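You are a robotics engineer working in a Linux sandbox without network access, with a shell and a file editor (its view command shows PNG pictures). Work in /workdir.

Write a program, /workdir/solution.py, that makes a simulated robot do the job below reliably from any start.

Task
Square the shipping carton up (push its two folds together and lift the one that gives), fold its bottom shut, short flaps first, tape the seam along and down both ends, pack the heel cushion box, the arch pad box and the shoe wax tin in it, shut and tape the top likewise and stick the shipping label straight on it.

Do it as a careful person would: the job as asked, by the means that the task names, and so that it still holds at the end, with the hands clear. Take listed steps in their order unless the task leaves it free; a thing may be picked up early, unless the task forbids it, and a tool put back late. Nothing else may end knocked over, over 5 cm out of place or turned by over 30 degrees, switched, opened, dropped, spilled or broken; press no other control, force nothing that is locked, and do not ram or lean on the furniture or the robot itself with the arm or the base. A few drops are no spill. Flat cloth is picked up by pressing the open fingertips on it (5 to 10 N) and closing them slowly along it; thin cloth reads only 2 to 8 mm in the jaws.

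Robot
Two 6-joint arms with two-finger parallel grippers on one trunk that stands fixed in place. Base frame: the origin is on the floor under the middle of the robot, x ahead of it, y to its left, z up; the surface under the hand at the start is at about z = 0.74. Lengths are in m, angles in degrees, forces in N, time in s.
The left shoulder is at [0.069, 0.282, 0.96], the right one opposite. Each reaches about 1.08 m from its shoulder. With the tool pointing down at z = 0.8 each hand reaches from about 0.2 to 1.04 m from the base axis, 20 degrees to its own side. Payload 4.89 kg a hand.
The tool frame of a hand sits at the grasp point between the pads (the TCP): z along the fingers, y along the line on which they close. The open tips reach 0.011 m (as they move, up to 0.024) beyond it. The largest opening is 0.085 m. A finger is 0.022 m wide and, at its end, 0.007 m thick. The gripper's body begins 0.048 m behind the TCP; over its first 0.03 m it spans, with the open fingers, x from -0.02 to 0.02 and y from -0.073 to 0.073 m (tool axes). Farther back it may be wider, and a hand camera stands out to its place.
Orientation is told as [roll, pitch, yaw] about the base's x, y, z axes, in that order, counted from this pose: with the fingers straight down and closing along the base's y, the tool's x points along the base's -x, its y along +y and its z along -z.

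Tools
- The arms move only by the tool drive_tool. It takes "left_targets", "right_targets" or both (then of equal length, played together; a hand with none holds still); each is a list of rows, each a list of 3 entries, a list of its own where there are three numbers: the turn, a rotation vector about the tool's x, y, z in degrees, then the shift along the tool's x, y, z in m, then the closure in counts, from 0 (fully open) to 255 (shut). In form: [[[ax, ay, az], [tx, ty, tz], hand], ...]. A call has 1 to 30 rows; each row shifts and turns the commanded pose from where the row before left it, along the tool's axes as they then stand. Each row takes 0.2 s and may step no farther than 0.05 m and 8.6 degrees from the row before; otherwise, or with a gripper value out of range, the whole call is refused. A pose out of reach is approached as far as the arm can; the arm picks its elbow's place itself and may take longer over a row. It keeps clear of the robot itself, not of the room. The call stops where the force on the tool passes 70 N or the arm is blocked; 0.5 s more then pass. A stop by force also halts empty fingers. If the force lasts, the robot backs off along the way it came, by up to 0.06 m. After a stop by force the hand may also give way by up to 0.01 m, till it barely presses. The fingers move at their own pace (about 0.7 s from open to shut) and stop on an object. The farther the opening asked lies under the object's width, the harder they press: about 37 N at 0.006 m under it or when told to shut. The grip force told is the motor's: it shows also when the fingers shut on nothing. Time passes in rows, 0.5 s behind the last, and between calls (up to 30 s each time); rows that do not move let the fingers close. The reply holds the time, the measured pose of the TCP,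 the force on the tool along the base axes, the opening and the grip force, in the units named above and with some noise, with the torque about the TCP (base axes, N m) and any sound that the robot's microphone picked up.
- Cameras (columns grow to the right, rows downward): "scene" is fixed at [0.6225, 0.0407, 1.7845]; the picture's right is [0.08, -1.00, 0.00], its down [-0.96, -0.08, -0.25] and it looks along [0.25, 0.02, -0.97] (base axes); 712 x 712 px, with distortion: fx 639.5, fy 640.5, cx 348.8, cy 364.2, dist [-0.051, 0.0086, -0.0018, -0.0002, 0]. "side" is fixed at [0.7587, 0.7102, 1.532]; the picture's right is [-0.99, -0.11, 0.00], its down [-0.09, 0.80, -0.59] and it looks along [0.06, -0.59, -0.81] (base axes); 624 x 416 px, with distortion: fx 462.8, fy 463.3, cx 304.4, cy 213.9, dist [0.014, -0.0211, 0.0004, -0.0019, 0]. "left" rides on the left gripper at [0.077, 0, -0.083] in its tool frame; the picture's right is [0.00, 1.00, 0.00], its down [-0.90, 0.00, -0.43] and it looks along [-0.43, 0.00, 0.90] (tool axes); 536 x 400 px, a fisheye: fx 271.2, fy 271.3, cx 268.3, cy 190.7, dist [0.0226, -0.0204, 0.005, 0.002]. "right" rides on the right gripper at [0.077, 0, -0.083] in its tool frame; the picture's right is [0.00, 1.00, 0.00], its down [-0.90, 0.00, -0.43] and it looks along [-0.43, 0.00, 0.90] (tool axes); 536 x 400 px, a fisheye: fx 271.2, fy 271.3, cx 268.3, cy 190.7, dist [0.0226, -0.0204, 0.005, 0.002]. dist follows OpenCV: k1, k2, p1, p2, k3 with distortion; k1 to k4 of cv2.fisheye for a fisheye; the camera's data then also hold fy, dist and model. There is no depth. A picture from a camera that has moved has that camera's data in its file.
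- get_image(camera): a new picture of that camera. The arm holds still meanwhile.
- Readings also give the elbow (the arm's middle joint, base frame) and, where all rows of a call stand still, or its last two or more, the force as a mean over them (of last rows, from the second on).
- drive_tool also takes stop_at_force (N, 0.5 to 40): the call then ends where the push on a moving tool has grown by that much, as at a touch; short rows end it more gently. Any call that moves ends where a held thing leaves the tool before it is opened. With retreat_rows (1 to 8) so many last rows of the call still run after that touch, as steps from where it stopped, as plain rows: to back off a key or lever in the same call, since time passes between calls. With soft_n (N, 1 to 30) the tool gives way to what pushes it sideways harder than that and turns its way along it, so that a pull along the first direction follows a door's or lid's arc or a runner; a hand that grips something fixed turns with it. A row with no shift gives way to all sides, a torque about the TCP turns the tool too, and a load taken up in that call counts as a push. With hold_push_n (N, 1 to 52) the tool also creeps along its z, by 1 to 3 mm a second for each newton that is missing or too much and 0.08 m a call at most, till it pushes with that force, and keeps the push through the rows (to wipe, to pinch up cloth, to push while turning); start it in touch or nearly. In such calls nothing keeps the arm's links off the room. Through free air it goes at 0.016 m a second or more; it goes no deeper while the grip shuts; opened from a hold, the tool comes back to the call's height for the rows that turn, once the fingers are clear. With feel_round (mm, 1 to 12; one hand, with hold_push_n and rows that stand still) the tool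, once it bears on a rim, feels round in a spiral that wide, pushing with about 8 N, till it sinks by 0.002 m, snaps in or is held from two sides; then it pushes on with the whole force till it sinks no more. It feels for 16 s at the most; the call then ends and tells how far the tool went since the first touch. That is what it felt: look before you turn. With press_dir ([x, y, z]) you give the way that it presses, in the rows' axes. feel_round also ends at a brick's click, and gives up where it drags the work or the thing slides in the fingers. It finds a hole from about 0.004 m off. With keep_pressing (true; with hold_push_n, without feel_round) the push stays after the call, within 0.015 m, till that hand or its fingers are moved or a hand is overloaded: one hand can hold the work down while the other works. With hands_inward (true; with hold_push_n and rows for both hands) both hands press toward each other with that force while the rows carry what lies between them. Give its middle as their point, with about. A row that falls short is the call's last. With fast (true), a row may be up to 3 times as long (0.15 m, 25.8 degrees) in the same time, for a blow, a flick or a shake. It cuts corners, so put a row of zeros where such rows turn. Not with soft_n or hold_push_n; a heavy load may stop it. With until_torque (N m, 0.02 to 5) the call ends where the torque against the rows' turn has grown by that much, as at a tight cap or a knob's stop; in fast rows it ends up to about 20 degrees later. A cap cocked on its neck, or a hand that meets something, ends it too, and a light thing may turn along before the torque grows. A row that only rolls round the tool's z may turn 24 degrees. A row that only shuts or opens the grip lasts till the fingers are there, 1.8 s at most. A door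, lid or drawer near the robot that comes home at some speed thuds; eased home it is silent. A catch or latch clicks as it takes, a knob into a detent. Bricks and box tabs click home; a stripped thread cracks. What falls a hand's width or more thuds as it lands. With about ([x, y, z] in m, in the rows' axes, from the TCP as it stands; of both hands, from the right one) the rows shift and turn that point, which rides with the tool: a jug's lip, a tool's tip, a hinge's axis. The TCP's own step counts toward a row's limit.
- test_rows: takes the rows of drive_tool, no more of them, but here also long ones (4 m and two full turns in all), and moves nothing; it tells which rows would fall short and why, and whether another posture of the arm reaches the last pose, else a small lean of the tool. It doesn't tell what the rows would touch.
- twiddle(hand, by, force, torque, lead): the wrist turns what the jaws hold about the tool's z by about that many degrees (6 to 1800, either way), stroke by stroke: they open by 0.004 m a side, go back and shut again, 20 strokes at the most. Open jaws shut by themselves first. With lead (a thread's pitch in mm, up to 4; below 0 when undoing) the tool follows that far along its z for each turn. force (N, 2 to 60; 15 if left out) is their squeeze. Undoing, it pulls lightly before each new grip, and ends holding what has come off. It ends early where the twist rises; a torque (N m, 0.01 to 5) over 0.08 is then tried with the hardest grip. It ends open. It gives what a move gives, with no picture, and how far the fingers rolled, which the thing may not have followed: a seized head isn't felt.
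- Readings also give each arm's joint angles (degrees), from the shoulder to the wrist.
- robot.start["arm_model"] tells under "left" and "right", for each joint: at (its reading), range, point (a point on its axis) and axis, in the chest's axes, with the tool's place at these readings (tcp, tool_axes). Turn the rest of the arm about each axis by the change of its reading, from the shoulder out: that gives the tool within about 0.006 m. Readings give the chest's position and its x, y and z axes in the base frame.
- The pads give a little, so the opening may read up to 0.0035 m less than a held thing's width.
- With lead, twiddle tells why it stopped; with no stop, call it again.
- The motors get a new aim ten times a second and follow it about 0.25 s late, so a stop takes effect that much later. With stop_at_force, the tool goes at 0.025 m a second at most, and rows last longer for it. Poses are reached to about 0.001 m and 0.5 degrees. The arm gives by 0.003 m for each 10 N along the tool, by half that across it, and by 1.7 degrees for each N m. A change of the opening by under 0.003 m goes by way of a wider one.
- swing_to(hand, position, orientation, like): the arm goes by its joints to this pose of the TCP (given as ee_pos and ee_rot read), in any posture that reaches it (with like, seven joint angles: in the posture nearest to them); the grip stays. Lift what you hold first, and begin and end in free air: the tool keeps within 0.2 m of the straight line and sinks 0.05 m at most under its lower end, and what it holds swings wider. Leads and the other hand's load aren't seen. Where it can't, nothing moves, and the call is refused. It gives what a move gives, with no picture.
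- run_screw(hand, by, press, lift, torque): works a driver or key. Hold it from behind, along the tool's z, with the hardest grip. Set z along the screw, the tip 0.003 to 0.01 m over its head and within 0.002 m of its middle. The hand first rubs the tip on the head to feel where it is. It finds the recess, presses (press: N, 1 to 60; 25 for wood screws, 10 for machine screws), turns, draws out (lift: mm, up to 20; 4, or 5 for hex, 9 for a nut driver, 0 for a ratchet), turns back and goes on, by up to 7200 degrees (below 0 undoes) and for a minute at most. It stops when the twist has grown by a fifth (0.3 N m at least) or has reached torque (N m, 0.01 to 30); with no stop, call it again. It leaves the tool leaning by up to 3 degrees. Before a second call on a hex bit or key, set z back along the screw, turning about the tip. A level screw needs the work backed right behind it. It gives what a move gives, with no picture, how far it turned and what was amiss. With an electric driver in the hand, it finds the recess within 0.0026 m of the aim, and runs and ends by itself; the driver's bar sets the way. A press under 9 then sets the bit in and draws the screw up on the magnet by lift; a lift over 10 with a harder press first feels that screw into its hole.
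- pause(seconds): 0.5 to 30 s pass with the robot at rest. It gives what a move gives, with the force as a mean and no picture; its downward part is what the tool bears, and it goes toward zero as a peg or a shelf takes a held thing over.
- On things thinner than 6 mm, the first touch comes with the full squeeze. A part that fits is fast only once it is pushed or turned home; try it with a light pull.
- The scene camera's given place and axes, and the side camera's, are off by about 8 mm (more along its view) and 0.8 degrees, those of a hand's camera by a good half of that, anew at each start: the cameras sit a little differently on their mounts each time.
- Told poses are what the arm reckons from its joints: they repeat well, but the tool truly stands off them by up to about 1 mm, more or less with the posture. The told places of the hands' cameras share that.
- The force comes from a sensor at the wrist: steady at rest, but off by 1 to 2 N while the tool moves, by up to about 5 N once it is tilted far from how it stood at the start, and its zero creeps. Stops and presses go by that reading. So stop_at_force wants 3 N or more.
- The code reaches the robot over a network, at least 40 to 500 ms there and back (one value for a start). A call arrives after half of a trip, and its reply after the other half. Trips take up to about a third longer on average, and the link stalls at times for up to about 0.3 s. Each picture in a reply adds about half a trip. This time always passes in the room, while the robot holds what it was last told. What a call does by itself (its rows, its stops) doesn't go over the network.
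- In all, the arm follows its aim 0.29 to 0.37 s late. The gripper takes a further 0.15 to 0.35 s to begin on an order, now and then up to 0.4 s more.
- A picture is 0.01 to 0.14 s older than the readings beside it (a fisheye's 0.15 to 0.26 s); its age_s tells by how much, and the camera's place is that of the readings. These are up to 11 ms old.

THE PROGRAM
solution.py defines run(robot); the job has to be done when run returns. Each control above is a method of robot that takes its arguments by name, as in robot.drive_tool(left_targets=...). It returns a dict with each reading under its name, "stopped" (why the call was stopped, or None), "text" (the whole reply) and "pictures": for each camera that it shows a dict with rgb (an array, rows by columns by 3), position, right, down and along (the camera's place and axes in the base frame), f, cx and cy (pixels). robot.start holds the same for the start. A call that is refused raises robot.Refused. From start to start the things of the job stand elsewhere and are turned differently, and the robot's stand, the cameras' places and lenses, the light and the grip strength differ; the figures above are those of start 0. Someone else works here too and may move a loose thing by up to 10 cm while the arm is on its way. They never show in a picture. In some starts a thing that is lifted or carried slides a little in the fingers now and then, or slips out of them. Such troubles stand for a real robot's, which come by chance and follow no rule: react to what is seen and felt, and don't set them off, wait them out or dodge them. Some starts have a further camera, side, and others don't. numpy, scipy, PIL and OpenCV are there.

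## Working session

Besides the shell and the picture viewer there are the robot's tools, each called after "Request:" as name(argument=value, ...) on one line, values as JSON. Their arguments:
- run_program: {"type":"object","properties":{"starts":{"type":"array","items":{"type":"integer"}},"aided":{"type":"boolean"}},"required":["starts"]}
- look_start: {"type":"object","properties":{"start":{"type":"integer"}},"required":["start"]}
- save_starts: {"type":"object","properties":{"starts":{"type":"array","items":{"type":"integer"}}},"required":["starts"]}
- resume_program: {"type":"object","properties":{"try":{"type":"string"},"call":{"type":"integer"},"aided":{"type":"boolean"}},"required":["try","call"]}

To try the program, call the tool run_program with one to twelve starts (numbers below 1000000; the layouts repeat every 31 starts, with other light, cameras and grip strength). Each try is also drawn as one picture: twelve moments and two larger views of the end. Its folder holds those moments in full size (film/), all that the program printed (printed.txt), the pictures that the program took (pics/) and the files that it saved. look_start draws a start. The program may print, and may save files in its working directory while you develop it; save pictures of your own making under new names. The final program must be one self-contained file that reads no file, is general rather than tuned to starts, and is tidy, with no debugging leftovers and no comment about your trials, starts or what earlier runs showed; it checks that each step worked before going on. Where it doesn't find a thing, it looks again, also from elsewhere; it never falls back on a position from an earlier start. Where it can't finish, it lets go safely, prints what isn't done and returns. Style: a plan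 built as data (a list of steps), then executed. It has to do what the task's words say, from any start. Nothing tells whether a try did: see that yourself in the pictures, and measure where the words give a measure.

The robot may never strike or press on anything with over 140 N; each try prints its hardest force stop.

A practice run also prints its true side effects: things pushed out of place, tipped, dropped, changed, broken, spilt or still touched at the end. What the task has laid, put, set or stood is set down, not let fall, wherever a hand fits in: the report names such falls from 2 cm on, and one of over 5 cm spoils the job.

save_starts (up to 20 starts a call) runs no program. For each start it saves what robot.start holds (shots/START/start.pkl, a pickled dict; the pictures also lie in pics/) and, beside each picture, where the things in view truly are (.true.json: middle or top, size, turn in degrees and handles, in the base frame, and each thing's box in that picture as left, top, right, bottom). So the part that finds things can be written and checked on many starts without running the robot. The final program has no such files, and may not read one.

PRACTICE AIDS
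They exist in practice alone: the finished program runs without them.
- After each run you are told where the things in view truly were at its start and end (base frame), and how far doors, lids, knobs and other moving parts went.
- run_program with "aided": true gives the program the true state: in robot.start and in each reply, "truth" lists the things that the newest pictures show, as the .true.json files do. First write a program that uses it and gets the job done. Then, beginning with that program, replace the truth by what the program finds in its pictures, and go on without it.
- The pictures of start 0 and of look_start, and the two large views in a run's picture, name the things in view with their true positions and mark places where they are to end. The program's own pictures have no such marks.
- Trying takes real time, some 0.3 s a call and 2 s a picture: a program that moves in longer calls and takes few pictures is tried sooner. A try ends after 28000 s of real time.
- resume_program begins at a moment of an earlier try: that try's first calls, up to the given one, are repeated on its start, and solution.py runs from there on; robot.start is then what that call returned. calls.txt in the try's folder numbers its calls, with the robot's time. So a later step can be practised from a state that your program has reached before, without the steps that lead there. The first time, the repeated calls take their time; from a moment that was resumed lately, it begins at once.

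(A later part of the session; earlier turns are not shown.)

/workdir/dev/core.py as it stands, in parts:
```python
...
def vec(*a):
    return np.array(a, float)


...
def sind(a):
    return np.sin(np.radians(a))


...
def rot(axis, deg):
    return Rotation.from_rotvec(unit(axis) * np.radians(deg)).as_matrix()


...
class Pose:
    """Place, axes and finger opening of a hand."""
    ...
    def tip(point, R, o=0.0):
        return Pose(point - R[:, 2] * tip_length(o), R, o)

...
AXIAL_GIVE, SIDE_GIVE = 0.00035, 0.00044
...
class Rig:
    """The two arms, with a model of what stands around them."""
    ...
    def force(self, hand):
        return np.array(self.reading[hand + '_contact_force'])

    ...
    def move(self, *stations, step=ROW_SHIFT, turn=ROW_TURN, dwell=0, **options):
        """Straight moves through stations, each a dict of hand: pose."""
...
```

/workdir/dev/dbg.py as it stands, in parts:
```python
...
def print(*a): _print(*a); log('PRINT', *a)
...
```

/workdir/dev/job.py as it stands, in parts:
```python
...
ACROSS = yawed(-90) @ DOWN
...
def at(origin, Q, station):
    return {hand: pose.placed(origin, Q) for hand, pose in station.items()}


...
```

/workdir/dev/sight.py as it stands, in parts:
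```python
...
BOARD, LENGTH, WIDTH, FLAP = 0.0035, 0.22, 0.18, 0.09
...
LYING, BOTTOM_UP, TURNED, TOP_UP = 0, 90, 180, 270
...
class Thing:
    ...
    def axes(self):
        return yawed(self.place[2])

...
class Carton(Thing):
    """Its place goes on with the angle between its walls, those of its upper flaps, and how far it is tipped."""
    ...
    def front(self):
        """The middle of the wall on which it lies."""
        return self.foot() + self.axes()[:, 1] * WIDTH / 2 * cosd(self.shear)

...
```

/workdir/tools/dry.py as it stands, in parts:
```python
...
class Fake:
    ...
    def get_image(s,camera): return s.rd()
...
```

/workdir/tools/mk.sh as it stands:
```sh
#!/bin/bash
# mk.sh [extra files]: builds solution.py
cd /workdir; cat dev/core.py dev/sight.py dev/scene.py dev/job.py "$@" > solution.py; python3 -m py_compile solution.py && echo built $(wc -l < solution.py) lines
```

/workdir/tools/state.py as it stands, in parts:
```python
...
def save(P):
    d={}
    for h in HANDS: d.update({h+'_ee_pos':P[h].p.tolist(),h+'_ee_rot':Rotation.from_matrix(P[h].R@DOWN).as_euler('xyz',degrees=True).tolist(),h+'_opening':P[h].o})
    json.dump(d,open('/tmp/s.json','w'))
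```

```bash
cd /workdir && ls; ls runs | head -60 | tr '\n' ' '; cat dev/e1.py dev/e2.py dev/e3.py | cut -c1-220; for d in runs/00[1-4]*; do echo "## $d"; head -c 2500 $d/printed.txt; done
```

```text
__pycache__
bak
dev
pics
runs
shots
solution.py
start0
tools
v
003_start2 004_start2 005_start2 006_start2 007_start2 008_start2 009_start2 010_start2 011_start2 012_start2 013_start2 014_start2 015_start2 016_start2 017_start2 018_start2 019_start2 020_start2 021_start2 022_start2 023_start2 024_start2 025_start2 026_start2 027_start0 027_start13 027_start16 027_start17 027_start22 027_start23 027_start26 027_start28 027_start29 027_start3 027_start8 027_start9 028_start0 028_start2 028_start22 028_start8 029_start0 029_start2 029_start22 029_start3 030_start0 030_start2 030_start22 030_start3 031_start0 031_start2 031_start22 031_start3 032_start22 032_start33 032_start34 032_start35 032_start36 032_start37 032_start38 032_start39 def run(robot):
    b=Bot(robot)
    print(type(robot.start.get('truth')), [m for m in dir(robot) if not m.startswith('_')])
    G=V(0.888,-0.405,0.769)
    b.move(right=(V(0.80,-0.33,0.98),rpy(0,0,0)))
    print(b.last['text']); print(list(b.last.keys()), list(b.last.get('pictures',{})))
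    b.pic('right'); print(b.last['text']); b.tell()
    tip=V(0.91,-0.29,0.77)
    for R,d in((rpy(0,25,0),0.17),(rpy(0,-10,0),0.15),(rpy(0,-15,-60),0.15),(rpy(0,-15,-110),0.15),(rpy(0,25,-90),0.17)):
        along=R@V(-0.43,0,0.9); down=R@V(-0.9,0,-0.43)
        look=unit(along-0.25*down)
        p=tip-look*(d+0.04)-R@V(0.077,0,-0.083)
        print(p)
        if p[2]<0.83: p[2]=0.83
        b.move(right=(p,R)); b.show(hs=['right'])
        b.pic('right'); b.tell()
    b.move(right=(V(0.70,-0.40,1.0),rpy(0,0,0)))
    b.pic('scene'); b.tell()
    print(b.last['truth'])
def run(robot):
    b=Bot(robot,{'left':100,'right':100})
    RR=lambda a,p=0: rot(X,a)@rot(Y,p)@rpy(0,0,-90)
    B=V(0.725,-0.050,0.743)
    def pose(th,r=0.16):
        t=np.radians(th); u=V(0,-np.cos(t),np.sin(t)); n=V(0,-np.sin(t),-np.cos(t)); R=RR(0,-15)
        if th<90: tip=B+u*0.18-Y*0.014-Z*(0.18-r)
        else: tip=B+u*r+n*0.003-Y*0.011
        return at(tip,R,255)
    RL=rpy(0,-55,0)
    b.move(left=[at(V(0.55,0.2,0.85),RL),at(V(0.56,0.07,0.79),RL),at(V(0.618,0.07,0.765),RL)],right=[at(V(0.725,-0.235,0.93),RR(0,-15)),at(V(0.725,-0.235,0.82),RR(0,-15))]); b.show()
    b.move(left=(b.p['left']-Z*0.02,None),stop_at_force=4); b.show('pin')
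    b.move(left=(b.p['left']-Z*0.004,None)); b.show('pin'); b.tell()
    cur=32
    for top in (90,110,130,145,160):
        b.move(right=[pose(t) for t in list(range(cur,top,10))+[top]],step=0.04,hold=2); b.show(top); b.tell()
        if top in(90,145): b.pic('side')
        b.move(right=[pose(t) for t in list(range(top-10,35,-10))+[32]],step=0.04,hold=2); b.show('rel'); b.tell()
    b.pause(10); b.tell(); b.pic('side')
def run(robot):
    b=Bot(robot,{'left':255,'right':255})
    c=V(0.737,0.091,0.8335); Q=rot(Z,9.3)
    P=lambda c,Q,out,back=0: {h:place(c,Q,squeeze_pose(s,out,45,45,back=back)) for h,s in HS}
    b.move(left=[(b.p['left']+V(-0.02,0,0.015),None),(V(0.52,0.10,0.83),None),(V(0.52,0.28,0.95),None)],right=[(V(0.70,-0.20,0.92),None),(V(0.70,-0.2,0.98),None)])
    b.move(**P(c+Z*0.12,Q,0.05)); b.show('pre')
    b.move(**P(c,Q,0.025)); b.show('at'); print(b.last['left_joint angles'],b.last['right_joint angles'])
    b.move(**P(c,Q,-0.005),step=0.01); b.show('sq'); b.tell(); b.pic('side')
    W={'left':[],'right':[]}
    for f in np.linspace(0,1,10):
        a=np.radians(90*f); cc=c*(1-f)+V(0.74,0.03,0)*f; cc[2]=0.74+0.141*np.sin(a)+0.0935*np.cos(a)+0.015
        for h,p in P(cc,rot(Z,9.3*(1-f))@rot(Y,90*f),-0.005).items(): W[h].append(p)
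    b.move(**W,turn=8); b.show('up'); b.tell()
    c=V(0.74,0.03,0.881); Q=rot(Y,90)
    b.move(**P(c,Q,-0.005),step=0.005); b.show('down'); b.tell()
    b.move(**P(c,Q,0.025),step=0.01); b.show('rel'); b.tell(); b.pic('side'); print(b.truth()['shipping carton'])
    b.move(**P(c+Z*0.08,rot(Y,45),0.05))
    c=V(0.74,0.03,0.74); top=0.141+0.047
    FP=lambda ang,r=0.06,out=0: {h:flap_pose(c,np.eye(3),s*Y,0.11,top,ang,r,22,lean=15,out=out) for h,s in HS}
    seq=lambda L: {h:[p[h] for p in L] for h,s in HS}
    b.move(**FP(0,out=0.025)); b.show()
    cur=0
    for ang,t in((90,0),(90,8),(115,0),(115,8)):
        b.move(**seq([FP(a) for a in np.linspace(cur,ang,8)])); b.show(ang); b.tell()
        if t: b.pause(t); b.tell()
        if ang==115 and t: b.pic('side')
        b.move(**seq([FP(a) for a in np.linspace(ang,10,8)])); b.tell('rel'); cur=10
    b.pic('side'); b.tell()
## runs/003_start2
<class 'list'> ['Refused', 'start']
t: 2.0
left_ee_pos: [0.676, 0.3933, 1.0562]
left_ee_rot: [0.0, 0.0, 0.0]
left_contact_force: [-0.2, 0.2, 0.4]
left_ft_torque: [-0.03, -0.02, 0.0]
left_opening: 0.0853
left_grip_force: 0.1
left_joint angles: [-10.1, 15.9, 0.0, 84.5, 100.4, 90.0, -10.1]
left_elbow: [0.1761, 0.4328, 1.369]
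right_ee_pos: [0.799, -0.3304, 0.9802]
right_ee_rot: [0.1, 0.1, 0.0]
right_contact_force: [-0.1, 0.2, 0.0]
right_ft_torque: [-0.02, 0.0, -0.01]
right_opening: 0.0853
right_grip_force: 0.1
right_joint angles: [-3.5, 35.9, 0.0, 66.1, 102.0, 89.9, -3.5]
right_elbow: [0.309, -0.428, 1.3039]
right joints allow a turn about the tool's z of: [170.0, -170.0]
chest position: [0.0003, -0.0002, 0.96]
chest axes: [[1.0, -0.0001, -0.0001], [0.0001, 1.0, 0.0], [0.0001, 0.0, 1.0]]
['stopped', 'text', 't', 'left_ee_pos', 'left_ee_rot', 'left_contact_force', 'left_ft_torque', 'left_opening', 'left_grip_force', 'left_joint angles', 'left_elbow', 'right_ee_pos', 'right_ee_rot', 'right_contact_force', 'right_ft_torque', 'right_opening', 'right_grip_force', 'right_joint angles', 'right_elbow', "right joints allow a turn about the tool's z of", 'chest position', 'chest axes', 'truth', 'pictures'] []
t: 2.0
left_ee_pos: [0.676, 0.3933, 1.0562]
left_ee_rot: [0.0, 0.0, 0.0]
left_contact_force: [-0.2, 0.2, 0.4]
left_ft_torque: [-0.03, -0.02, 0.0]
left_opening: 0.0853
left_grip_force: 0.1
left_joint angles: [-10.1, 15.9, 0.0, 84.5, 100.4, 90.0, -10.1]
left_elbow: [0.1761, 0.4328, 1.369]
right_ee_pos: [0.799, -0.3304, 0.9802]
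right_ee_rot: [0.1, 0.1, 0.0]
right_contact_force: [-0.1, 0.2, 0.0]
right_ft_torque: [-0.02, 0.0, -0.01]
right_opening: 0.0853
right_grip_force: 0.1
right_joint angles: [-3.5, 35.9, 0.0, 66.1, 102.0, 89.9, -3.5]
right_elbow: [0.309, -0.428, 1.3039]
right joints allow a turn about the tool's z of: [170.0, -170.0]
chest position: [0.0003, -0.0002, 0.96]
chest axes: [[1.0, -0.0001, -0.0001], [0.0001, 1.0, 0.0], [0.0001, 0.0, 1.0]]
  T  bbf=0 btf=0 bw=178 carton[0.788, 0.07, 0.742] y-90.0 t0 label[0.709, -0.34, 0.815] y-90.0 t0 rbf=-0 red tape gun[0.888, -0.405, 0.769] y90.0 t0 rtf=-0 rw=2
[ 0.99372767 -0.29        0.86643355]
 t=4.4 | r [0.896, -0.3101, 0.9231] [-0.1, 12.2, 0.0] F[-0.5, -1.2, -1.2] T[0.2, 0.0, -0.02] o0.0853
  T  bbf=0 btf=0 bw=178 carton[0.788, 0.07, 0.742] y-90.0 t0 label[0.709, -0.34, 0.815] y-90.0 t0 rbf=-0 red tape gun[0.888, -0.405, 0.769] y90.0 t0 rtf=-0 rw=2
[ 0.93060409 -0.29        0.87840976]
 t=6.6 | r [0.8314, -0.31, ## runs/004_start2
touchL t=6.2 | l [0.7875, 0.2156, 0.7622] [-35.3, 0.1, 0.0] F[-2.7, -2.5, 5.9] T[0.33, -0.06, 0.02] o0.0000 STOP stopped in row 1 (left hand): the force on the tool changed by as much as was asked; the commanded pose now lies on the row's line, as far along as the tool got
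touchR t=7.3 | r [0.7889, -0.2469, 0.7973] [10.1, -0.2, -0.2] F[-1.2, 0.9, 2.8] T[-0.12, -0.03, -0.03] o0.0000 STOP stopped in row 1 (right hand): the force on the tool changed by as much as was asked; the commanded pose now lies on the row's line, as far along as the tool got
 t=8.4 | l [0.7874, 0.2159, 0.7641] [-35.1, 0.1, 0.1] F[-0.6, -1.6, 2.3] T[0.37, -0.06, 0.04] o0.0000 | r [0.7889, -0.2476, 0.799] [10.3, -0.2, -0.1] F[-0.7, 0.2, -0.7] T[0.01, -0.07, -0.02] o0.0000
L t=9.5 | l [0.7879, 0.2009, 0.7643] [-35.1, 0.0, 0.1] F[-0.9, -1.4, 2.5] T[0.36, -0.1, 0.07] o0.0000
  T  bw=178 carton[0.788, 0.07, 0.742] y-90.0 t0 fbf=0 ftf=0 label[0.709, -0.34, 0.815] y-90.0 t0 lbf=0 ltf=0 lw=2 rbf=-0 rtf=-0 rw=2
R t=11.9 | l [0.7879, 0.2008, 0.7642] [-35.1, 0.0, 0.1] F[-0.5, -1.8, 2.5] T[0.41, -0.06, 0.04] o0.0000 | r [0.7888, -0.2078, 0.7997] [10.3, -0.2, -0.1] F[-1.1, -1.1, -0.5] T[0.18, -0.13, -0.02] o0.0000
  T  bbf=0 btf=0 bw=178 carton[0.788, 0.07, 0.742] y-90.0 t0 label[0.709, -0.34, 0.815] y-90.0 t0 lbf=0 ltf=0 lw=2 rbf=-0 rtf=-0 rw=2
  T  bbf=0 btf=0 bw=178 carton[0.788, 0.07, 0.742] y-90.0 t0 label[0.709, -0.34, 0.815] y-90.0 t0 lbf=0 ltf=0 lw=2 rbf=-0 rtf=-0 rw=2
5 t=13.7 | l [0.7878, 0.2008, 0.7642] [-35.1, 0.0, 0.1] F[-1.2, -1.5, 2.6] T[0.36, -0.13, 0.09] o0.0000 | r [0.7895, -0.2072, 0.8079] [14.1, 0.2, -0.1] F[-0.5, 0.5, -0.9] T[-0.01, -0.07, -0.02] o0.0000
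  T  bbf=0 btf=0 bw=178 carton[0.788, 0.07, 0.742] y-90.0 t0 label[0.709, -0.34, 0.815] y-90.0 t0 lbf=0 ltf=0 lw=2 rbf=-0 rtf=-0 rw=2
10 t=15.0 | l [0.7879, 0.2008, 0.7642] [-35.1, 0.0, 0.1] F[-0.6, -1.5, 2.8] T[0.39, -0.07, 0.04] o0.0000 | r [0.789, -0.2046, 0.8204] [16.2, 0.1, -0.1] F[-0.7, -0.1, -0.9] T[0.1, -0.09, -0.02] o0.0000
  T  bbf=0 btf=0 bw=178 carton[0.788, 0.07, 0.742] y-90.0 t0 label[0.709, -0.34, 0.815] y-90.0 t0 lbf=0 ltf=0 lw=2 rbf=-0 rtf=-0 rw=2
  T  bbf=0 btf=0 bw=178 carton[0.788, 0.07, 0.742] y-90.0 t0 label[0.709, -0.34, 0.815] y-90.0 t0 lbf=0 ltf=0 lw=2 rbf=-0 rtf=-0 rw=2
20 t=16.7 | l [0.7879, 0.2007, 0.7642] [-35.1, 0.0, 0.1] F[-1.2, -2.0, 2.8] T[0.45, -0.14, 0.08] o0.0000 | r [0.7888, -0.1965, 0.846] [20.3, 0.2, -0.1] F[-1.3, 0.1, -0.1] T[0.01, -0.17, -0.07] o0.0000
  T  bbf=0 btf=0 bw=178 carton[0.788
```

```bash
cd /workdir && for d in runs/0[23]*; do [ -f $d/log.txt ] && grep -a "open_up.*\[7\]" $d/log.txt | head -1 | sed "s|^|$(basename $d) |" | cut -c1-150; done; ls runs/038_start20/pics
```

```text
028_start2  21  34.8 open_up:1213[7] |l 788 190 762 F-1.2 31.4 1.9 o52.4 |r 787 -229 790 F-1.0 -30.1 2.9 o52.4
028_start22  39  66.6 open_up:1213[7] |l 754 281 765 F0.3 33.7 0.9 o52.6 |r 751 -139 794 F-1.8 -35.3 4.8 o51.8
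028_start8  35  52.4 open_up:1213[7] |l 752 250 766 F-0.5 33.6 0.7 o52.5 |r 754 -169 795 F-1.2 -35.6 4.5 o52.5
029_start0  35  68.1 open_up:1214[7] |l 740 235 761 F-6.5 32.2 4.3 o52.4 |r 795 -181 790 F3.3 -33.3 3.8 o52.0
029_start2  21  37.7 open_up:1214[7] |l 789 190 762 F-0.8 31.5 1.6 o52.4 |r 787 -229 791 F-1.2 -30.3 3.7 o52.4
029_start22  39  70.6 open_up:1214[7] |l 753 281 764 F-0.6 32.4 2.0 o52.6 |r 750 -139 793 F-1.5 -34.2 5.1 o51.8
029_start3  21  37.2 open_up:1214[7] |l 790 139 762 F-0.8 30.8 0.7 o52.4 |r 790 -281 791 F0.2 -29.5 3.4 o52.4
030_start0  55 105.1 open_up:1281[7] |l 733 230 761 F-2.7 32.1 2.0 o52.4 |r 780 -187 790 F3.7 -32.3 3.3 o52.4
030_start2  21  39.6 open_up:1281[7] |l 788 190 762 F0.1 30.9 1.2 o52.4 |r 787 -229 790 F-0.3 -29.5 2.8 o52.4
030_start22  60 114.1 open_up:1281[7] |l 779 287 765 F-0.6 34.9 3.5 o52.6 |r 778 -132 792 F0.2 -34.8 4.5 o51.8
030_start3  21  38.9 open_up:1281[7] |l 790 139 763 F-0.9 30.1 1.2 o52.4 |r 790 -281 791 F-0.4 -30.0 3.9 o52.4
031_start0  55 101.2 open_up:1286[7] |l 796 234 762 F3.4 33.2 0.1 o52.4 |r 745 -183 790 F-4.3 -33.9 3.5 o52.4
031_start2  21  36.6 open_up:1286[7] |l 789 190 761 F-0.2 30.7 1.1 o52.4 |r 787 -229 791 F-1.2 -30.7 3.8 o52.4
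031_start22  35  63.9 open_up:1286[7] |l 755 280 764 F0.3 34.8 0.4 o52.6 |r 751 -139 793 F0.3 -35.8 5.8 o51.8
031_start3  21  36.1 open_up:1286[7] |l 790 139 762 F-1.2 30.9 1.6 o52.4 |r 790 -280 791 F0.2 -30.0 4.2 o52.4
033_start22  35  64.0 open_up:1301[7] |l 754 280 765 F0.0 35.5 0.7 o52.6 |r 751 -139 793 F-1.2 -35.8 5.4 o51.8
033_start24  35  59.2 open_up:1301[7] |l 796 424 766 F0.8 33.1 -0.7 o52.4 |r 797 4 795 F-0.5 -34.4 4.5 o52.4
033_start33  21  38.1 open_up:1301[7] |l 791 190 762 F-2.3 31.5 1.3 o52.4 |r 790 -229 791 F0.0 -31.6 3.7 o52.4
033_start37  35  55.6 open_up:1301[7] |l 781 136 761 F-1.3 30.2 2.9 o52.4 |r 768 -284 790 F-1.0 -30.0 2.9 o52.0
034_start42  35  65.4 open_up:1310[7] |l 778 240 762 F1.9 31.6 0.3 o52.3 |r 748 -179 790 F-2.2 -31.7 3.6 o52.3
034_start44  35  56.2 open_up:1310[7] |l 790 138 762 F-4.2 28.1 2.2 o52.4 |r 839 -278 791 F3.1 -29.8 2.9 o52.4
034_start47  35  63.2 open_up:1310[7] |l 754 151 762 F-2.8 29.6 2.3 o52.1 |r 774 -267 792 F0.4 -30.1 3.7 o52.4
034_start50  34  56.6 open_up:1310[7] |l 824 220 762 F0.0 27.3 0.9 o52.0 |r 816 -199 790 F-0.2 -28.4 3.1 o52.4
034_start51  35  63.5 open_up:1310[7] |l 758 255 762 F-0.3 30.5 -0.3 o52.6 |r 754 -164 790 F-0.6 -30.4 4.0 o52.6
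034_start59  35  61.0 open_up:1310[7] |l 810 358 762 F-0.4 30.7 -0.9 o52.5 |r 819 -62 791 F-0.7 -30.4 4.2 o52.5
034_start60  36  66.3 open_up:1310[7] |l 757 211 762 F-1.8 30.8 1.0 o52.5 |r 755 -208 792 F-0.2 -31.2 4.5 o52.5
034_start62  35  69.4 open_up:1310[7] |l 797 235 761 F3.4 32.0 -0.4 o52.4 |r 744 -181 790 F-5.7 -32.2 3.7 o52.4
035_start11  35  62.0 open_up:1314[7] |l 788 241 762 F4.5 31.3 -1.0 o51.8 |r 729 -174 790 F-5.7 -31.5 4.7 o52.5
035_start18  35  58.5 open_up:1314[7] |l 760 387 762 F0.3 30.6 -1.7 o52.1 |r 754 -32 790 F-2.0 -30.8 3.3 o52.4
035_start19  35  60.4 open_up:1314[7] |l 814 215 767 F0.0 6.2 12.1 o53.2 |r 815 -183 789 F0.9 0.0 0.3 o52.4
035_start27  35  69.0 open_up:1314[7] |l 767 203 762 F-1.9 28.4 2.1 o52.4 |r 773 -216 791 F-1.0 -28.5 2.6 o52.4
036_start27  35  69.2 open_up:1320[7] |l 758 203 762 F-2.1 29.5 1.3 o52.4 |r 770 -216 790 F-0.2 -30.5 3.1 o52.4
036_start47  35  60.0 open_up:1320[7] |l 751 153 762 F-1.7 29.9 2.6 o52.4 |r 755 -266 791 F-0.1 -32.0 4.2 o52.4
036_start49  35  60.2 open_up:1320[7] |l 753 391 761 F-0.1 27.6 -1.8 o52.4 |r 760 -27 791 F0.4 -28.8 3.2 o52.4
036_start50  35  54.9 open_up:1320[7] |l 840 222 762 F1.0 30.0 0.3 o52.4 |r 820 -198 790 F-0.2 -29.4 3.3 o52.0
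037_start16  35  56.7 open_up:1334[7] |l 756 154 762 F-1.6 28.5 1.7 o52.4 |r 762 -266 791 F0.8 -29.9 3.5 o52.4
037_start18  35  59.8 open_up:1334[7] |l 762 387 762 F0.8 31.0 -1.8 o52.4 |r 754 -32 789 F-1.7 -30.8 3.7 o52.4
037_start20  35  62.0 open_up:1334[7] |l 743 255 763 F-1.1 30.7 0.4 o52.5 |r 757 -166 790 F0.6 -32.0 2.2 o52.5
037_start27  35  69.9 open_up:1334[7] |l 758 202 761 F-1.1 29.1 1.0 o52.4 |r 772 -217 791 F-0.1 -30.6 3.6 o52.4
045_side.json
045_side.png
046_left.json
046_left.png
049_side.json
049_side.png
050_left.json
050_left.png
052_side.json
052_side.png
053_left.json
053_left.png
055_side.json
055_side.png
056_left.json
056_left.png
059_side.json
059_side.png
060_left.json
060_left.png
```

```bash
cd /workdir && for d in runs/00[5-9]* runs/010*; do echo "## $d"; grep -a -c . $d/printed.txt; grep -a -v "^left_\|^right\|^chest" $d/printed.txt | sed -e 's/label\[[^]]*\] y[-0-9.]* t0//; s/T\[[^]]*\]//g; s/[a-z]*f=-*0//g; s/red tape gun[^t]*t0//' | cut -c1-200 | head -40; done | head -120
```

```text
## runs/005_start2
0
## runs/006_start2
0
## runs/007_start2
0
## runs/008_start2
0
## runs/009_start2
0
## runs/010_start2
0
```

```bash
cd /workdir && python3 -c "
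from PIL import Image
a=[Image.open('runs/038_start20/pics/%s_side.png'%n) for n in ('045','055')]
w=Image.new('RGB',(1248,416)); [w.paste(i,(624*k,0)) for k,i in enumerate(a)]; w.save('v/a.png')"
```

```text
(no output)
```

View /workdir/v/a.png

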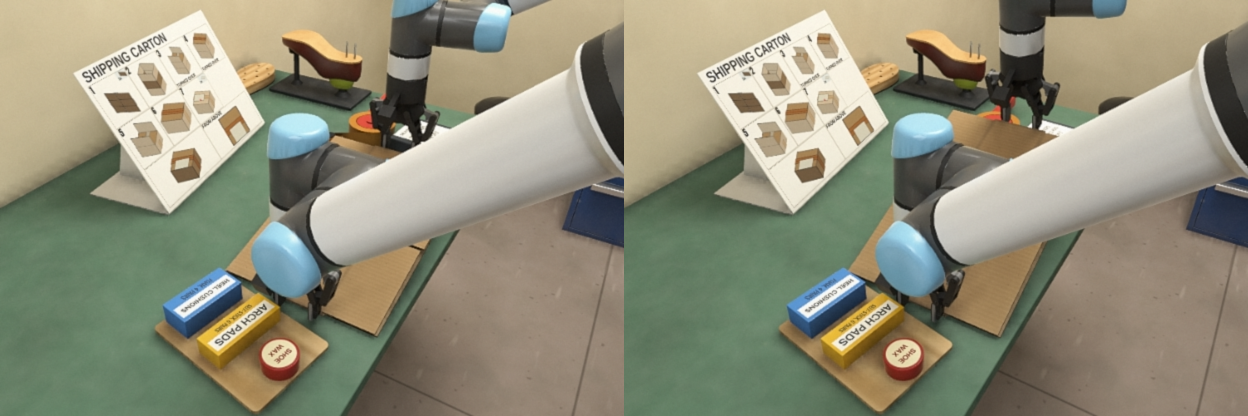

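```bash
cd /workdir && cat > dev/x1.py <<'E'

def run(robot):
    rig = Rig(robot); c = Carton('carton', 0.7546, 0.0438, 0.1, 2.3, 0, 0, LYING); along = {'left': -0.012, 'right': 0}
    def state():
        p = robot.get_image(camera='scene'); t = {t['name']: t for t in p.get('truth', [])}
        if 'shipping carton left wall' not in t or 'shipping carton' not in t:
            p = robot.get_image(camera='side'); t.update({t['name']: t for t in p.get('truth', [])})
        w = t.get('shipping carton left wall', {}).get('now')
        if w is None: w = 180 - t.get('shipping carton back wall', {}).get('now', 180)
        return w, t.get('shipping carton')
    def folds(ll, lz, rl, rz, lift, push, up=0.0):
        RL, RR = rot(X, -ll) @ ACROSS, rot(X, rl) @ ACROSS
        gap = 0.013 - push * SIDE_GIVE
        left = Pose.tip(vec(along['left'], LENGTH / 2, lz + up) + RL[:, 0] * gap * np.sign(RL[1, 0]) + Z * 0.011 * (max(0, -sind(ll)) + sind(ll)) * 0, RL, 0.052)
        left = Pose.tip(vec(along['left'], LENGTH / 2 + gap - 0.011, lz + up) + RL[:, 0] * 0.011 * np.sign(RL[1, 0]) + Z * 0.022 * max(0, sind(ll)), RL, 0.052)
        right = Pose.tip(vec(0, -LENGTH / 2 - np.sqrt(0.4 ** 2 - lift ** 2) + 0.22 - gap + 0.011, rz + lift + up) - RR[:, 0] * 0.011 * np.sign(RR[1, 0]), RR, 0.052)
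        return at(c.front(), c.axes(), {'left': left, 'right': right})
    for v in VARIANTS:
        w, t = state()
        if t:
            c.place[2] = t['yaw'] + 90 if 0 else c.place[2]
            c.place[:2] = np.array(t['centre'][:2]) - c.axes()[:2, 1] * 0.09
        ll, lz, rl, rz, lift = v
        out = '%s w0 %.1f y%.1f:' % (v, w, c.place[1] * 1000)
        rig.move(folds(ll, lz, rl, rz, 0, -7, 0.02))
        rig.move(folds(ll, lz, rl, rz, 0, -7), folds(ll, lz, rl, rz, 0, 12), folds(ll, lz, rl, rz, lift, 12), step=0.007)
        for push in PUSHES:
            ok = rig.move(folds(ll, lz, rl, rz, lift, push), step=0.003, dwell=2, may_stop=True)
            w, t = state()
            out += ' | %.0f/%.0f z%.0f/%.0f w%.1f t%s' % (rig.force('left')[1], -rig.force('right')[1], rig.force('left')[2], rig.force('right')[2], w, t and t.get('tilt'))
            if w > 5 or not ok: break
        print(out)
        rig.move(folds(ll, lz, rl, rz, lift, 10), folds(ll, lz, rl, rz, 0, 10), folds(ll, lz, rl, rz, 0, -7), folds(ll, lz, rl, rz, 0, -7, 0.02), step=0.007, may_stop=True)
E
cat > /tmp/var.py <<'E'
PUSHES = (20, 32, 44, 56)
VARIANTS = [(0, 0.0015, 4, 0.0035, 0.03), (0, 0.0015, 4, 0.0035, 0.03), (0, 0.0015, 4, 0.0035, 0.018), (0, 0.0015, -3, 0.0035, 0.03), (4, 0.0015, -4, 0.0035, 0.03), (0, 0.0015, 4, 0.008, 0.03), (8, 0.0015, 4, 0.0035, 0.03)]
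E
tools/mk.sh dev/x1.py /tmp/var.py
```

```text
built 1901 lines
```

Request:
resume_program(try="037_start20", call=33, aided=true)

```text
start 20: the program ran to its end; ended at 134 s after 54 calls; force stops 0; side effects: none; picture: runs/039_start20/film.png
truly, at the start (base frame, m): shipping carton middle [0.817, 0.128, 0.742], turned -93.0 degrees; heel cushion box middle [0.861, 0.338, 0.767], turned 80.0 degrees; shipping carton inside top [0.773, 0.13, 0.833], turned -93.0 degrees; arch pad box middle [0.782, 0.352, 0.764], turned 80.0 degrees; shoe wax tin middle [0.704, 0.366, 0.761], turned 80.0 degrees; shipping label middle [0.726, -0.262, 0.815], turned -94.0 degrees; shipping carton back bottom flap middle [0.712, -0.047, 0.752], turned to 0.0 degrees (shut 90.0, open 0.0); shipping carton right bottom flap middle [0.715, -0.067, 0.745], turned to -0.0 degrees (shut 90.0, open 0.0); label feeder middle [0.74, -0.263, 0.777], turned -94.0 degrees; shipping carton back wall middle [0.808, -0.052, 0.752], turned to 178.0 degrees (shut 90.0, open 0.0); order board middle [0.784, 0.351, 0.744], turned 80.0 degrees
truly, at the end (base frame, m): shipping carton middle [0.753, 0.137, 0.742], turned -90.0 degrees; heel cushion box middle [0.861, 0.338, 0.767], turned 80.0 degrees; shipping carton inside top [0.709, 0.137, 0.833], turned -90.0 degrees; arch pad box middle [0.782, 0.352, 0.764], turned 80.0 degrees; shoe wax tin middle [0.704, 0.366, 0.761], turned 80.0 degrees; shipping label middle [0.726, -0.262, 0.815], turned -94.0 degrees; label feeder middle [0.74, -0.263, 0.777], turned -94.0 degrees; order board middle [0.784, 0.351, 0.744], turned 80.0 degrees; shipping carton left wall middle [0.753, 0.157, 0.749], turned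 to 2.0 degrees (shut 90.0, open 0.0); shipping carton back wall middle [0.754, -0.043, 0.752], turned to 178.0 degrees (shut 90.0, open 0.0); shipping carton left bottom flap middle [0.661, 0.157, 0.749], turned to -0.2 degrees (shut 90.0, open 0.0); shipping carton right bottom flap middle [0.662, -0.063, 0.745], turned to -0.1 degrees (shut 90.0, open 0.0); shipping carton left top flap middle [0.846, 0.158, 0.749], turned to -0.2 degrees (shut 90.0, open 0.0); shipping carton front bottom flap middle [0.657, 0.137, 0.742], turned to 0.0 degrees (shut 90.0, open 0.0); shipping carton back bottom flap middle [0.658, -0.043, 0.752], turned to -0.2 degrees (shut 90.0, open 0.0); shipping carton back top flap middle [0.85, -0.042, 0.752], turned to -0.2 degrees (shut 90.0, open 0.0)
truly, parts that move: shipping carton back bottom flap turns from 90 (shut) to 0 (open) degrees: 0 at the start, -0.2 to 0 on the way, -0.2 at the end; shipping carton right bottom flap turns from 90 (shut) to 0 (open) degrees: -0 at the start, -0.1 to -0 on the way, -0.1 at the end; shipping carton back wall turns from 90 (shut) to 0 (open) degrees: 178 at the start, 167.7 to 178 on the way, 178 at the end; shipping carton left bottom flap turns from 90 (shut) to 0 (open) degrees: 0 at the start, -0.2 to 0 on the way, -0.2 at the end; shipping carton front bottom flap turns from 90 (shut) to 0 (open) degrees: 0 at the start, 0 to 0 on the way, 0 at the end; shipping carton left wall turns from 90 (shut) to 0 (open) degrees: 2 at the start, 2 to 12.3 on the way, 2 at the end; shipping carton left top flap turns from 90 (shut) to 0 (open) degrees: 0 at the start, -0.2 to 0 on the way, -0.2 at the end; shipping carton front top flap turns from 90 (shut) to 0 (open) degrees: 0 at the start, 0 to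 0 on the way, 0 at the end
(0, 0.0015, 4, 0.0035, 0.03) w0 2.0 y45.0: | 16/16 z0/1 w2.0 t4 | 27/26 z0/3 w11.9 t0
(0, 0.0015, 4, 0.0035, 0.03) w0 2.0 y45.0: | 17/16 z1/1 w2.0 t4 | 28/28 z0/3 w11.8 t0
(0, 0.0015, 4, 0.0035, 0.018) w0 2.0 y45.0: | 16/17 z1/0 w2.0 t3 | 30/29 z2/2 w7.8 t0
(0, 0.0015, -3, 0.0035, 0.03) w0 2.0 y45.0: | 20/19 z1/1 w2.0 t4 | 30/29 z2/4 w11.8 t0
(4, 0.0015, -4, 0.0035, 0.03) w0 2.0 y46.0: | 18/17 z1/2 w11.5 t0
(0, 0.0015, 4, 0.008, 0.03) w0 2.0 y47.0: | 16/16 z0/1 w11.6 t0
(8, 0.0015, 4, 0.0035, 0.03) w0 2.0 y47.0: | 19/19 z0/1 w2.0 t4 | 32/32 z-1/2 w2.0 t4 | 44/43 z-1/6 w12.3 t0
```

```bash
cd /workdir && cat > /tmp/var.py <<'E'
PUSHES = (14, 18, 23, 29, 36, 46)
VARIANTS = [(0, 0.0015, 4, 0.0035, 0.03), (4, 0.0015, -4, 0.0035, 0.03), (2, 0.0015, -4, 0.0035, 0.03), (6, 0.0015, -4, 0.0035, 0.03), (4, 0.0015, -2, 0.0035, 0.03), (4, 0.0015, -6, 0.0035, 0.03),
   (4, 0.0015, 0, 0.0035, 0.03), (4, 0.0015, 4, 0.0035, 0.03), (4, 0.003, -4, 0.0035, 0.03), (4, 0.0015, -4, 0.0055, 0.03), (4, 0.0015, -4, 0.0015, 0.03), (4, 0.0015, -4, 0.0035, 0.02), (4, 0.0015, 0, 0.0055, 0.03), (0, 0.003, 4, 0.0035, 0.03), (0, 0.0015, 4, 0.0015, 0.03)]
E
tools/mk.sh dev/x1.py /tmp/var.py
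```

```text
built 1902 lines
```

Request:
resume_program(try="037_start20", call=33, aided=true)

```text
start 20: the program ran to its end; ended at 289 s after 194 calls; force stops 0; side effects: order board was pushed out of place; picture: runs/040_start20/film.png
truly, at the start (base frame, m): shipping carton middle [0.817, 0.128, 0.742], turned -93.0 degrees; heel cushion box middle [0.861, 0.338, 0.767], turned 80.0 degrees; shipping carton inside top [0.773, 0.13, 0.833], turned -93.0 degrees; arch pad box middle [0.782, 0.352, 0.764], turned 80.0 degrees; shoe wax tin middle [0.704, 0.366, 0.761], turned 80.0 degrees; shipping label middle [0.726, -0.262, 0.815], turned -94.0 degrees; shipping carton back bottom flap middle [0.712, -0.047, 0.752], turned to 0.0 degrees (shut 90.0, open 0.0); shipping carton right bottom flap middle [0.715, -0.067, 0.745], turned to -0.0 degrees (shut 90.0, open 0.0); label feeder middle [0.74, -0.263, 0.777], turned -94.0 degrees; shipping carton back wall middle [0.808, -0.052, 0.752], turned to 178.0 degrees (shut 90.0, open 0.0); order board middle [0.784, 0.351, 0.744], turned 80.0 degrees
truly, at the end (base frame, m): shipping carton middle [0.74, 0.242, 0.742], turned -96.0 degrees; heel cushion box middle [0.863, 0.412, 0.767], turned 82.0 degrees; shipping carton inside top [0.696, 0.247, 0.833], turned -96.0 degrees; arch pad box middle [0.784, 0.435, 0.764], turned 80.0 degrees; shoe wax tin middle [0.705, 0.434, 0.761], turned 83.0 degrees; shipping label middle [0.726, -0.262, 0.815], turned -94.0 degrees; shipping carton left wall middle [0.742, 0.262, 0.749], turned to 2.0 degrees (shut 90.0, open 0.0); order board middle [0.786, 0.424, 0.744], turned 82.0 degrees; shipping carton left bottom flap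 middle [0.651, 0.272, 0.749], turned to 0.1 degrees (shut 90.0, open 0.0); shipping carton front bottom flap middle [0.645, 0.252, 0.742], turned to 0.1 degrees (shut 90.0, open 0.0); shipping carton left top flap middle [0.834, 0.252, 0.749], turned to 0.2 degrees (shut 90.0, open 0.0); shipping carton back wall middle [0.722, 0.063, 0.752], turned to 178.0 degrees (shut 90.0, open 0.0); shipping carton back top flap middle [0.818, 0.053, 0.752], turned to 0.4 degrees (shut 90.0, open 0.0); shipping carton front top flap middle [0.836, 0.232, 0.742], turned to -0.0 degrees (shut 90.0, open 0.0); shipping carton right bottom flap middle [0.628, 0.053, 0.745], turned to -0.0 degrees (shut 90.0, open 0.0); label feeder middle [0.74, -0.263, 0.777], turned -94.0 degrees
truly, parts that move: shipping carton back bottom flap turns from 90 (shut) to 0 (open) degrees: 0 at the start, 0 to 0.4 on the way, 0.4 at the end; shipping carton right bottom flap turns from 90 (shut) to 0 (open) degrees: -0 at the start, -0.1 to -0 on the way, -0 at the end; shipping carton back wall turns from 90 (shut) to 0 (open) degrees: 178 at the start, 168.1 to 178 on the way, 178 at the end; shipping carton left wall turns from 90 (shut) to 0 (open) degrees: 2 at the start, 2 to 11.9 on the way, 2 at the end; shipping carton left bottom flap turns from 90 (shut) to 0 (open) degrees: 0 at the start, 0 to 0.4 on the way, 0.1 at the end; shipping carton left top flap turns from 90 (shut) to 0 (open) degrees: 0 at the start, -0.1 to 0.3 on the way, 0.2 at the end; shipping carton front bottom flap turns from 90 (shut) to 0 (open) degrees: 0 at the start, 0 to 0.2 on the way, 0.1 at the end; shipping carton back top flap turns from 90 (shut) to 0 (open) degrees: 0 at the start, 0 to 0.5 on the way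, 0.4 at the end
(0, 0.0015, 4, 0.0035, 0.03) w0 2.0 y45.0: | 10/11 z0/0 w2.0 t4 | 15/14 z1/0 w2.0 t4 | 21/18 z0/1 w2.0 t4 | 23/23 z2/5 w11.6 t0
(4, 0.0015, -4, 0.0035, 0.03) w0 2.0 y45.0: | 10/10 z-0/0 w2.0 t4 | 15/15 z0/1 w2.0 t4 | 18/18 z0/2 w11.7 t0
(2, 0.0015, -4, 0.0035, 0.03) w0 2.0 y46.0: | 11/11 z-0/0 w2.0 t4 | 16/15 z0/1 w2.0 t4 | 21/19 z1/2 w11.6 t0
(6, 0.0015, -4, 0.0035, 0.03) w0 2.0 y47.0: | 11/11 z0/0 w2.0 t4 | 17/17 z-0/1 w2.0 t4 | 20/20 z-0/3 w11.6 t0
(4, 0.0015, -2, 0.0035, 0.03) w0 2.0 y47.0: | 12/11 z-0/0 w2.0 t4 | 16/18 z1/1 w2.0 t4 | 20/20 z0/2 w11.8 t0
(4, 0.0015, -6, 0.0035, 0.03) w0 2.0 y48.0: | 13/14 z0/0 w2.0 t4 | 16/15 z-0/1 w11.5 t0
(4, 0.0015, 0, 0.0035, 0.03) w0 2.0 y49.0: | 13/11 z0/0 w2.0 t4 | 16/17 z0/1 w2.0 t4 | 22/23 z1/1 w2.0 t4 | 27/27 z0/3 w11.8 t0
(4, 0.0015, 4, 0.0035, 0.03) w0 2.0 y50.0: | 12/11 z0/-0 w2.0 t4 | 16/17 z-0/1 w2.0 t4 | 21/21 z-1/2 w11.7 t0
(4, 0.003, -4, 0.0035, 0.03) w0 2.0 y50.0: | 14/14 z-0/0 w2.0 t4 | 16/18 z0/0 w2.0 t4 | 23/23 z0/1 w2.0 t4 | 28/27 z-0/3 w11.7 t0
(4, 0.0015, -4, 0.0055, 0.03) w0 2.0 y51.0: | 15/11 z9/0 w2.0 t4 | 9/12 z10/0 w2.0 t4 | 9/13 z11/0 w2.0 t4 | 11/15 z12/0 w2.0 t4 | 9/14 z11/0 w2.0 t4 | 10/18 z13/-0 w2.0 t4
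(4, 0.0015, -4, 0.0015, 0.03) w0 2.0 y78.0: | 12/8 z15/-0 w2.0 t4 | 14/13 z14/0 w2.0 t4 | 13/16 z15/1 w2.0 t4 | 14/21 z15/1 w2.5 t4 | 12/24 z17/1 w11.9 t0
(4, 0.0015, -4, 0.0035, 0.02) w0 2.0 y84.0: | 10/4 z17/-1 w2.0 t3 | 15/10 z17/-0 w2.0 t3 | 16/13 z17/-0 w2.0 t3 | 16/12 z16/0 w2.1 t3 | 14/18 z16/0 w2.4 t3 | 10/1 z13/0 w2.0 t0
(4, 0.0015, 0, 0.0055, 0.03) w0 2.0 y101.0: | 16/6 z17/-0 w2.0 t4 | 15/11 z17/0 w2.0 t4 | 15/14 z16/0 w2.0 t4 | 14/11 z17/0 w2.2 t4 | 15/17 z16/1 w4.1 t3 | 14/25 z16/1 w2.0 t4
(0, 0.003, 4, 0.0035, 0.03) w0 2.0 y119.0: | 14/10 z15/-1 w2.0 t4 | 13/13 z14/-0 w2.0 t4 | 12/18 z14/0 w2.0 t4 | 12/20 z14/1 w2.0 t4 | 13/24 z14/1 w2.0 t4 | 12/20 z15/-0 w2.0 t4
(0, 0.0015, 4, 0.0015, 0.03) w0 2.0 y134.0: | 12/7 z16/-0 w2.0 t4 | 15/12 z16/-0 w2.0 t4 | 15/15 z16/0 w2.0 t4 | 14/19 z16/1 w2.0 t4 | 13/24 z16/1 w2.0 t4 | 12/22 z16/0 w2.0 t4
```

```bash
cd /workdir && sed -i "s/c.axes()\[:2, 1\] \* 0.09$/c.axes()[:2, 1] * 0.0912/; s/lift, 12), step=0.007)/lift, 10), step=0.007)/; s/rz, 0, 12), folds/rz, 0, 9), folds/" dev/x1.py && cat > /tmp/var.py <<'E'
PUSHES = (18, 24, 30, 37, 46, 55)
VARIANTS = [(ll, lz, rl, rz, 0.03) for lz, rz in ((0.003, 0.002), (0.003, 0.005), (0.001, 0.002), (0.001, 0.005)) for ll, rl in ((0, 4), (4, -5), (0, -5))]
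E
tools/mk.sh dev/x1.py /tmp/var.py
```

```text
built 1901 lines
```

Request:
resume_program(try="037_start20", call=33, aided=true)

```text
start 20: the program ran to its end; ended at 201 s after 106 calls; force stops 0; side effects: none; picture: runs/041_start20/film.png
truly, at the start (base frame, m): shipping carton middle [0.817, 0.128, 0.742], turned -93.0 degrees; heel cushion box middle [0.861, 0.338, 0.767], turned 80.0 degrees; shipping carton inside top [0.773, 0.13, 0.833], turned -93.0 degrees; arch pad box middle [0.782, 0.352, 0.764], turned 80.0 degrees; shoe wax tin middle [0.704, 0.366, 0.761], turned 80.0 degrees; shipping label middle [0.726, -0.262, 0.815], turned -94.0 degrees; shipping carton back bottom flap middle [0.712, -0.047, 0.752], turned to 0.0 degrees (shut 90.0, open 0.0); shipping carton right bottom flap middle [0.715, -0.067, 0.745], turned to -0.0 degrees (shut 90.0, open 0.0); label feeder middle [0.74, -0.263, 0.777], turned -94.0 degrees; shipping carton back wall middle [0.808, -0.052, 0.752], turned to 178.0 degrees (shut 90.0, open 0.0); order board middle [0.784, 0.351, 0.744], turned 80.0 degrees
truly, at the end (base frame, m): shipping carton middle [0.754, 0.131, 0.742], turned -90.0 degrees; heel cushion box middle [0.861, 0.338, 0.767], turned 80.0 degrees; shipping carton inside top [0.709, 0.13, 0.833], turned -90.0 degrees; arch pad box middle [0.782, 0.352, 0.764], turned 80.0 degrees; shoe wax tin middle [0.704, 0.366, 0.761], turned 80.0 degrees; shipping label middle [0.726, -0.262, 0.815], turned -94.0 degrees; label feeder middle [0.74, -0.263, 0.777], turned -94.0 degrees; shipping carton left wall middle [0.754, 0.151, 0.749], turned to 2.0 degrees (shut 90.0, open 0.0); order board middle [0.784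, 0.351, 0.744], turned 80.0 degrees; shipping carton back wall middle [0.755, -0.049, 0.752], turned to 178.0 degrees (shut 90.0, open 0.0); shipping carton left bottom flap middle [0.661, 0.15, 0.749], turned to -0.1 degrees (shut 90.0, open 0.0); shipping carton left top flap middle [0.846, 0.151, 0.749], turned to -0.1 degrees (shut 90.0, open 0.0); shipping carton front bottom flap middle [0.657, 0.13, 0.742], turned to 0.0 degrees (shut 90.0, open 0.0); shipping carton back bottom flap middle [0.659, -0.05, 0.752], turned to -0.1 degrees (shut 90.0, open 0.0); shipping carton back top flap middle [0.851, -0.049, 0.752], turned to -0.1 degrees (shut 90.0, open 0.0); shipping carton front top flap middle [0.85, 0.131, 0.742], turned to 0.0 degrees (shut 90.0, open 0.0)
truly, parts that move: shipping carton back bottom flap turns from 90 (shut) to 0 (open) degrees: 0 at the start, -0.1 to 0 on the way, -0.1 at the end; shipping carton right bottom flap turns from 90 (shut) to 0 (open) degrees: -0 at the start, -0 to -0 on the way, -0 at the end; shipping carton back wall turns from 90 (shut) to 0 (open) degrees: 178 at the start, 168 to 178 on the way, 178 at the end; shipping carton left wall turns from 90 (shut) to 0 (open) degrees: 2 at the start, 2 to 12.1 on the way, 2 at the end; shipping carton left bottom flap turns from 90 (shut) to 0 (open) degrees: 0 at the start, -0.1 to 0 on the way, -0.1 at the end; shipping carton left top flap turns from 90 (shut) to 0 (open) degrees: 0 at the start, -0.1 to 0 on the way, -0.1 at the end; shipping carton front bottom flap turns from 90 (shut) to 0 (open) degrees: 0 at the start, 0 to 0.1 on the way, 0 at the end; shipping carton back top flap turns from 90 (shut) to 0 (open) degrees: 0 at the start, -0.1 to 0 on the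 way, -0.1 at the end
(0, 0.003, 4, 0.002, 0.03) w0 2.0 y43.8: | 13/14 z-0/1 w2.0 t4 | 20/20 z-0/1 w2.0 t4 | 28/26 z0/1 w2.0 t4 | 33/33 z1/4 w12.0 t0
(4, 0.003, -5, 0.002, 0.03) w0 2.0 y42.8: | 15/14 z0/1 w2.0 t4 | 20/21 z0/2 w2.0 t4 | 26/25 z0/3 w11.6 t0
(0, 0.003, -5, 0.002, 0.03) w0 2.0 y42.8: | 15/14 z1/1 w2.0 t4 | 20/19 z-0/2 w11.5 t0
(0, 0.003, 4, 0.005, 0.03) w0 2.0 y42.8: | 13/14 z0/0 w2.0 t4 | 20/21 z0/1 w2.0 t4 | 26/25 z-1/3 w11.9 t0
(4, 0.003, -5, 0.005, 0.03) w0 2.0 y41.8: | 14/14 z0/0 w2.0 t4 | 20/21 z1/1 w2.0 t4 | 26/26 z-0/3 w11.9 t0
(0, 0.003, -5, 0.005, 0.03) w0 2.0 y41.8: | 15/14 z-0/0 w2.0 t4 | 19/18 z0/2 w11.8 t0
(0, 0.001, 4, 0.002, 0.03) w0 2.0 y41.8: | 15/14 z0/0 w2.0 t4 | 20/21 z1/1 w2.0 t4 | 28/29 z0/1 w2.0 t4 | 35/33 z2/4 w12.1 t0
(4, 0.001, -5, 0.002, 0.03) w0 2.0 y40.8: | 16/16 z0/1 w8.3 t1
(0, 0.001, -5, 0.002, 0.03) w0 2.0 y40.8: | 16/16 z-0/1 w2.0 t4 | 21/20 z-1/2 w11.6 t0
(0, 0.001, 4, 0.005, 0.03) w0 2.0 y40.8: | 15/16 z-0/1 w2.0 t4 | 21/22 z2/1 w2.0 t4 | 29/27 z2/3 w12.0 t0
(4, 0.001, -5, 0.005, 0.03) w0 2.0 y39.8: | 15/15 z0/1 w11.4 t0
(0, 0.001, -5, 0.005, 0.03) w0 2.0 y39.8: | 16/15 z2/1 w11.5 t0
```

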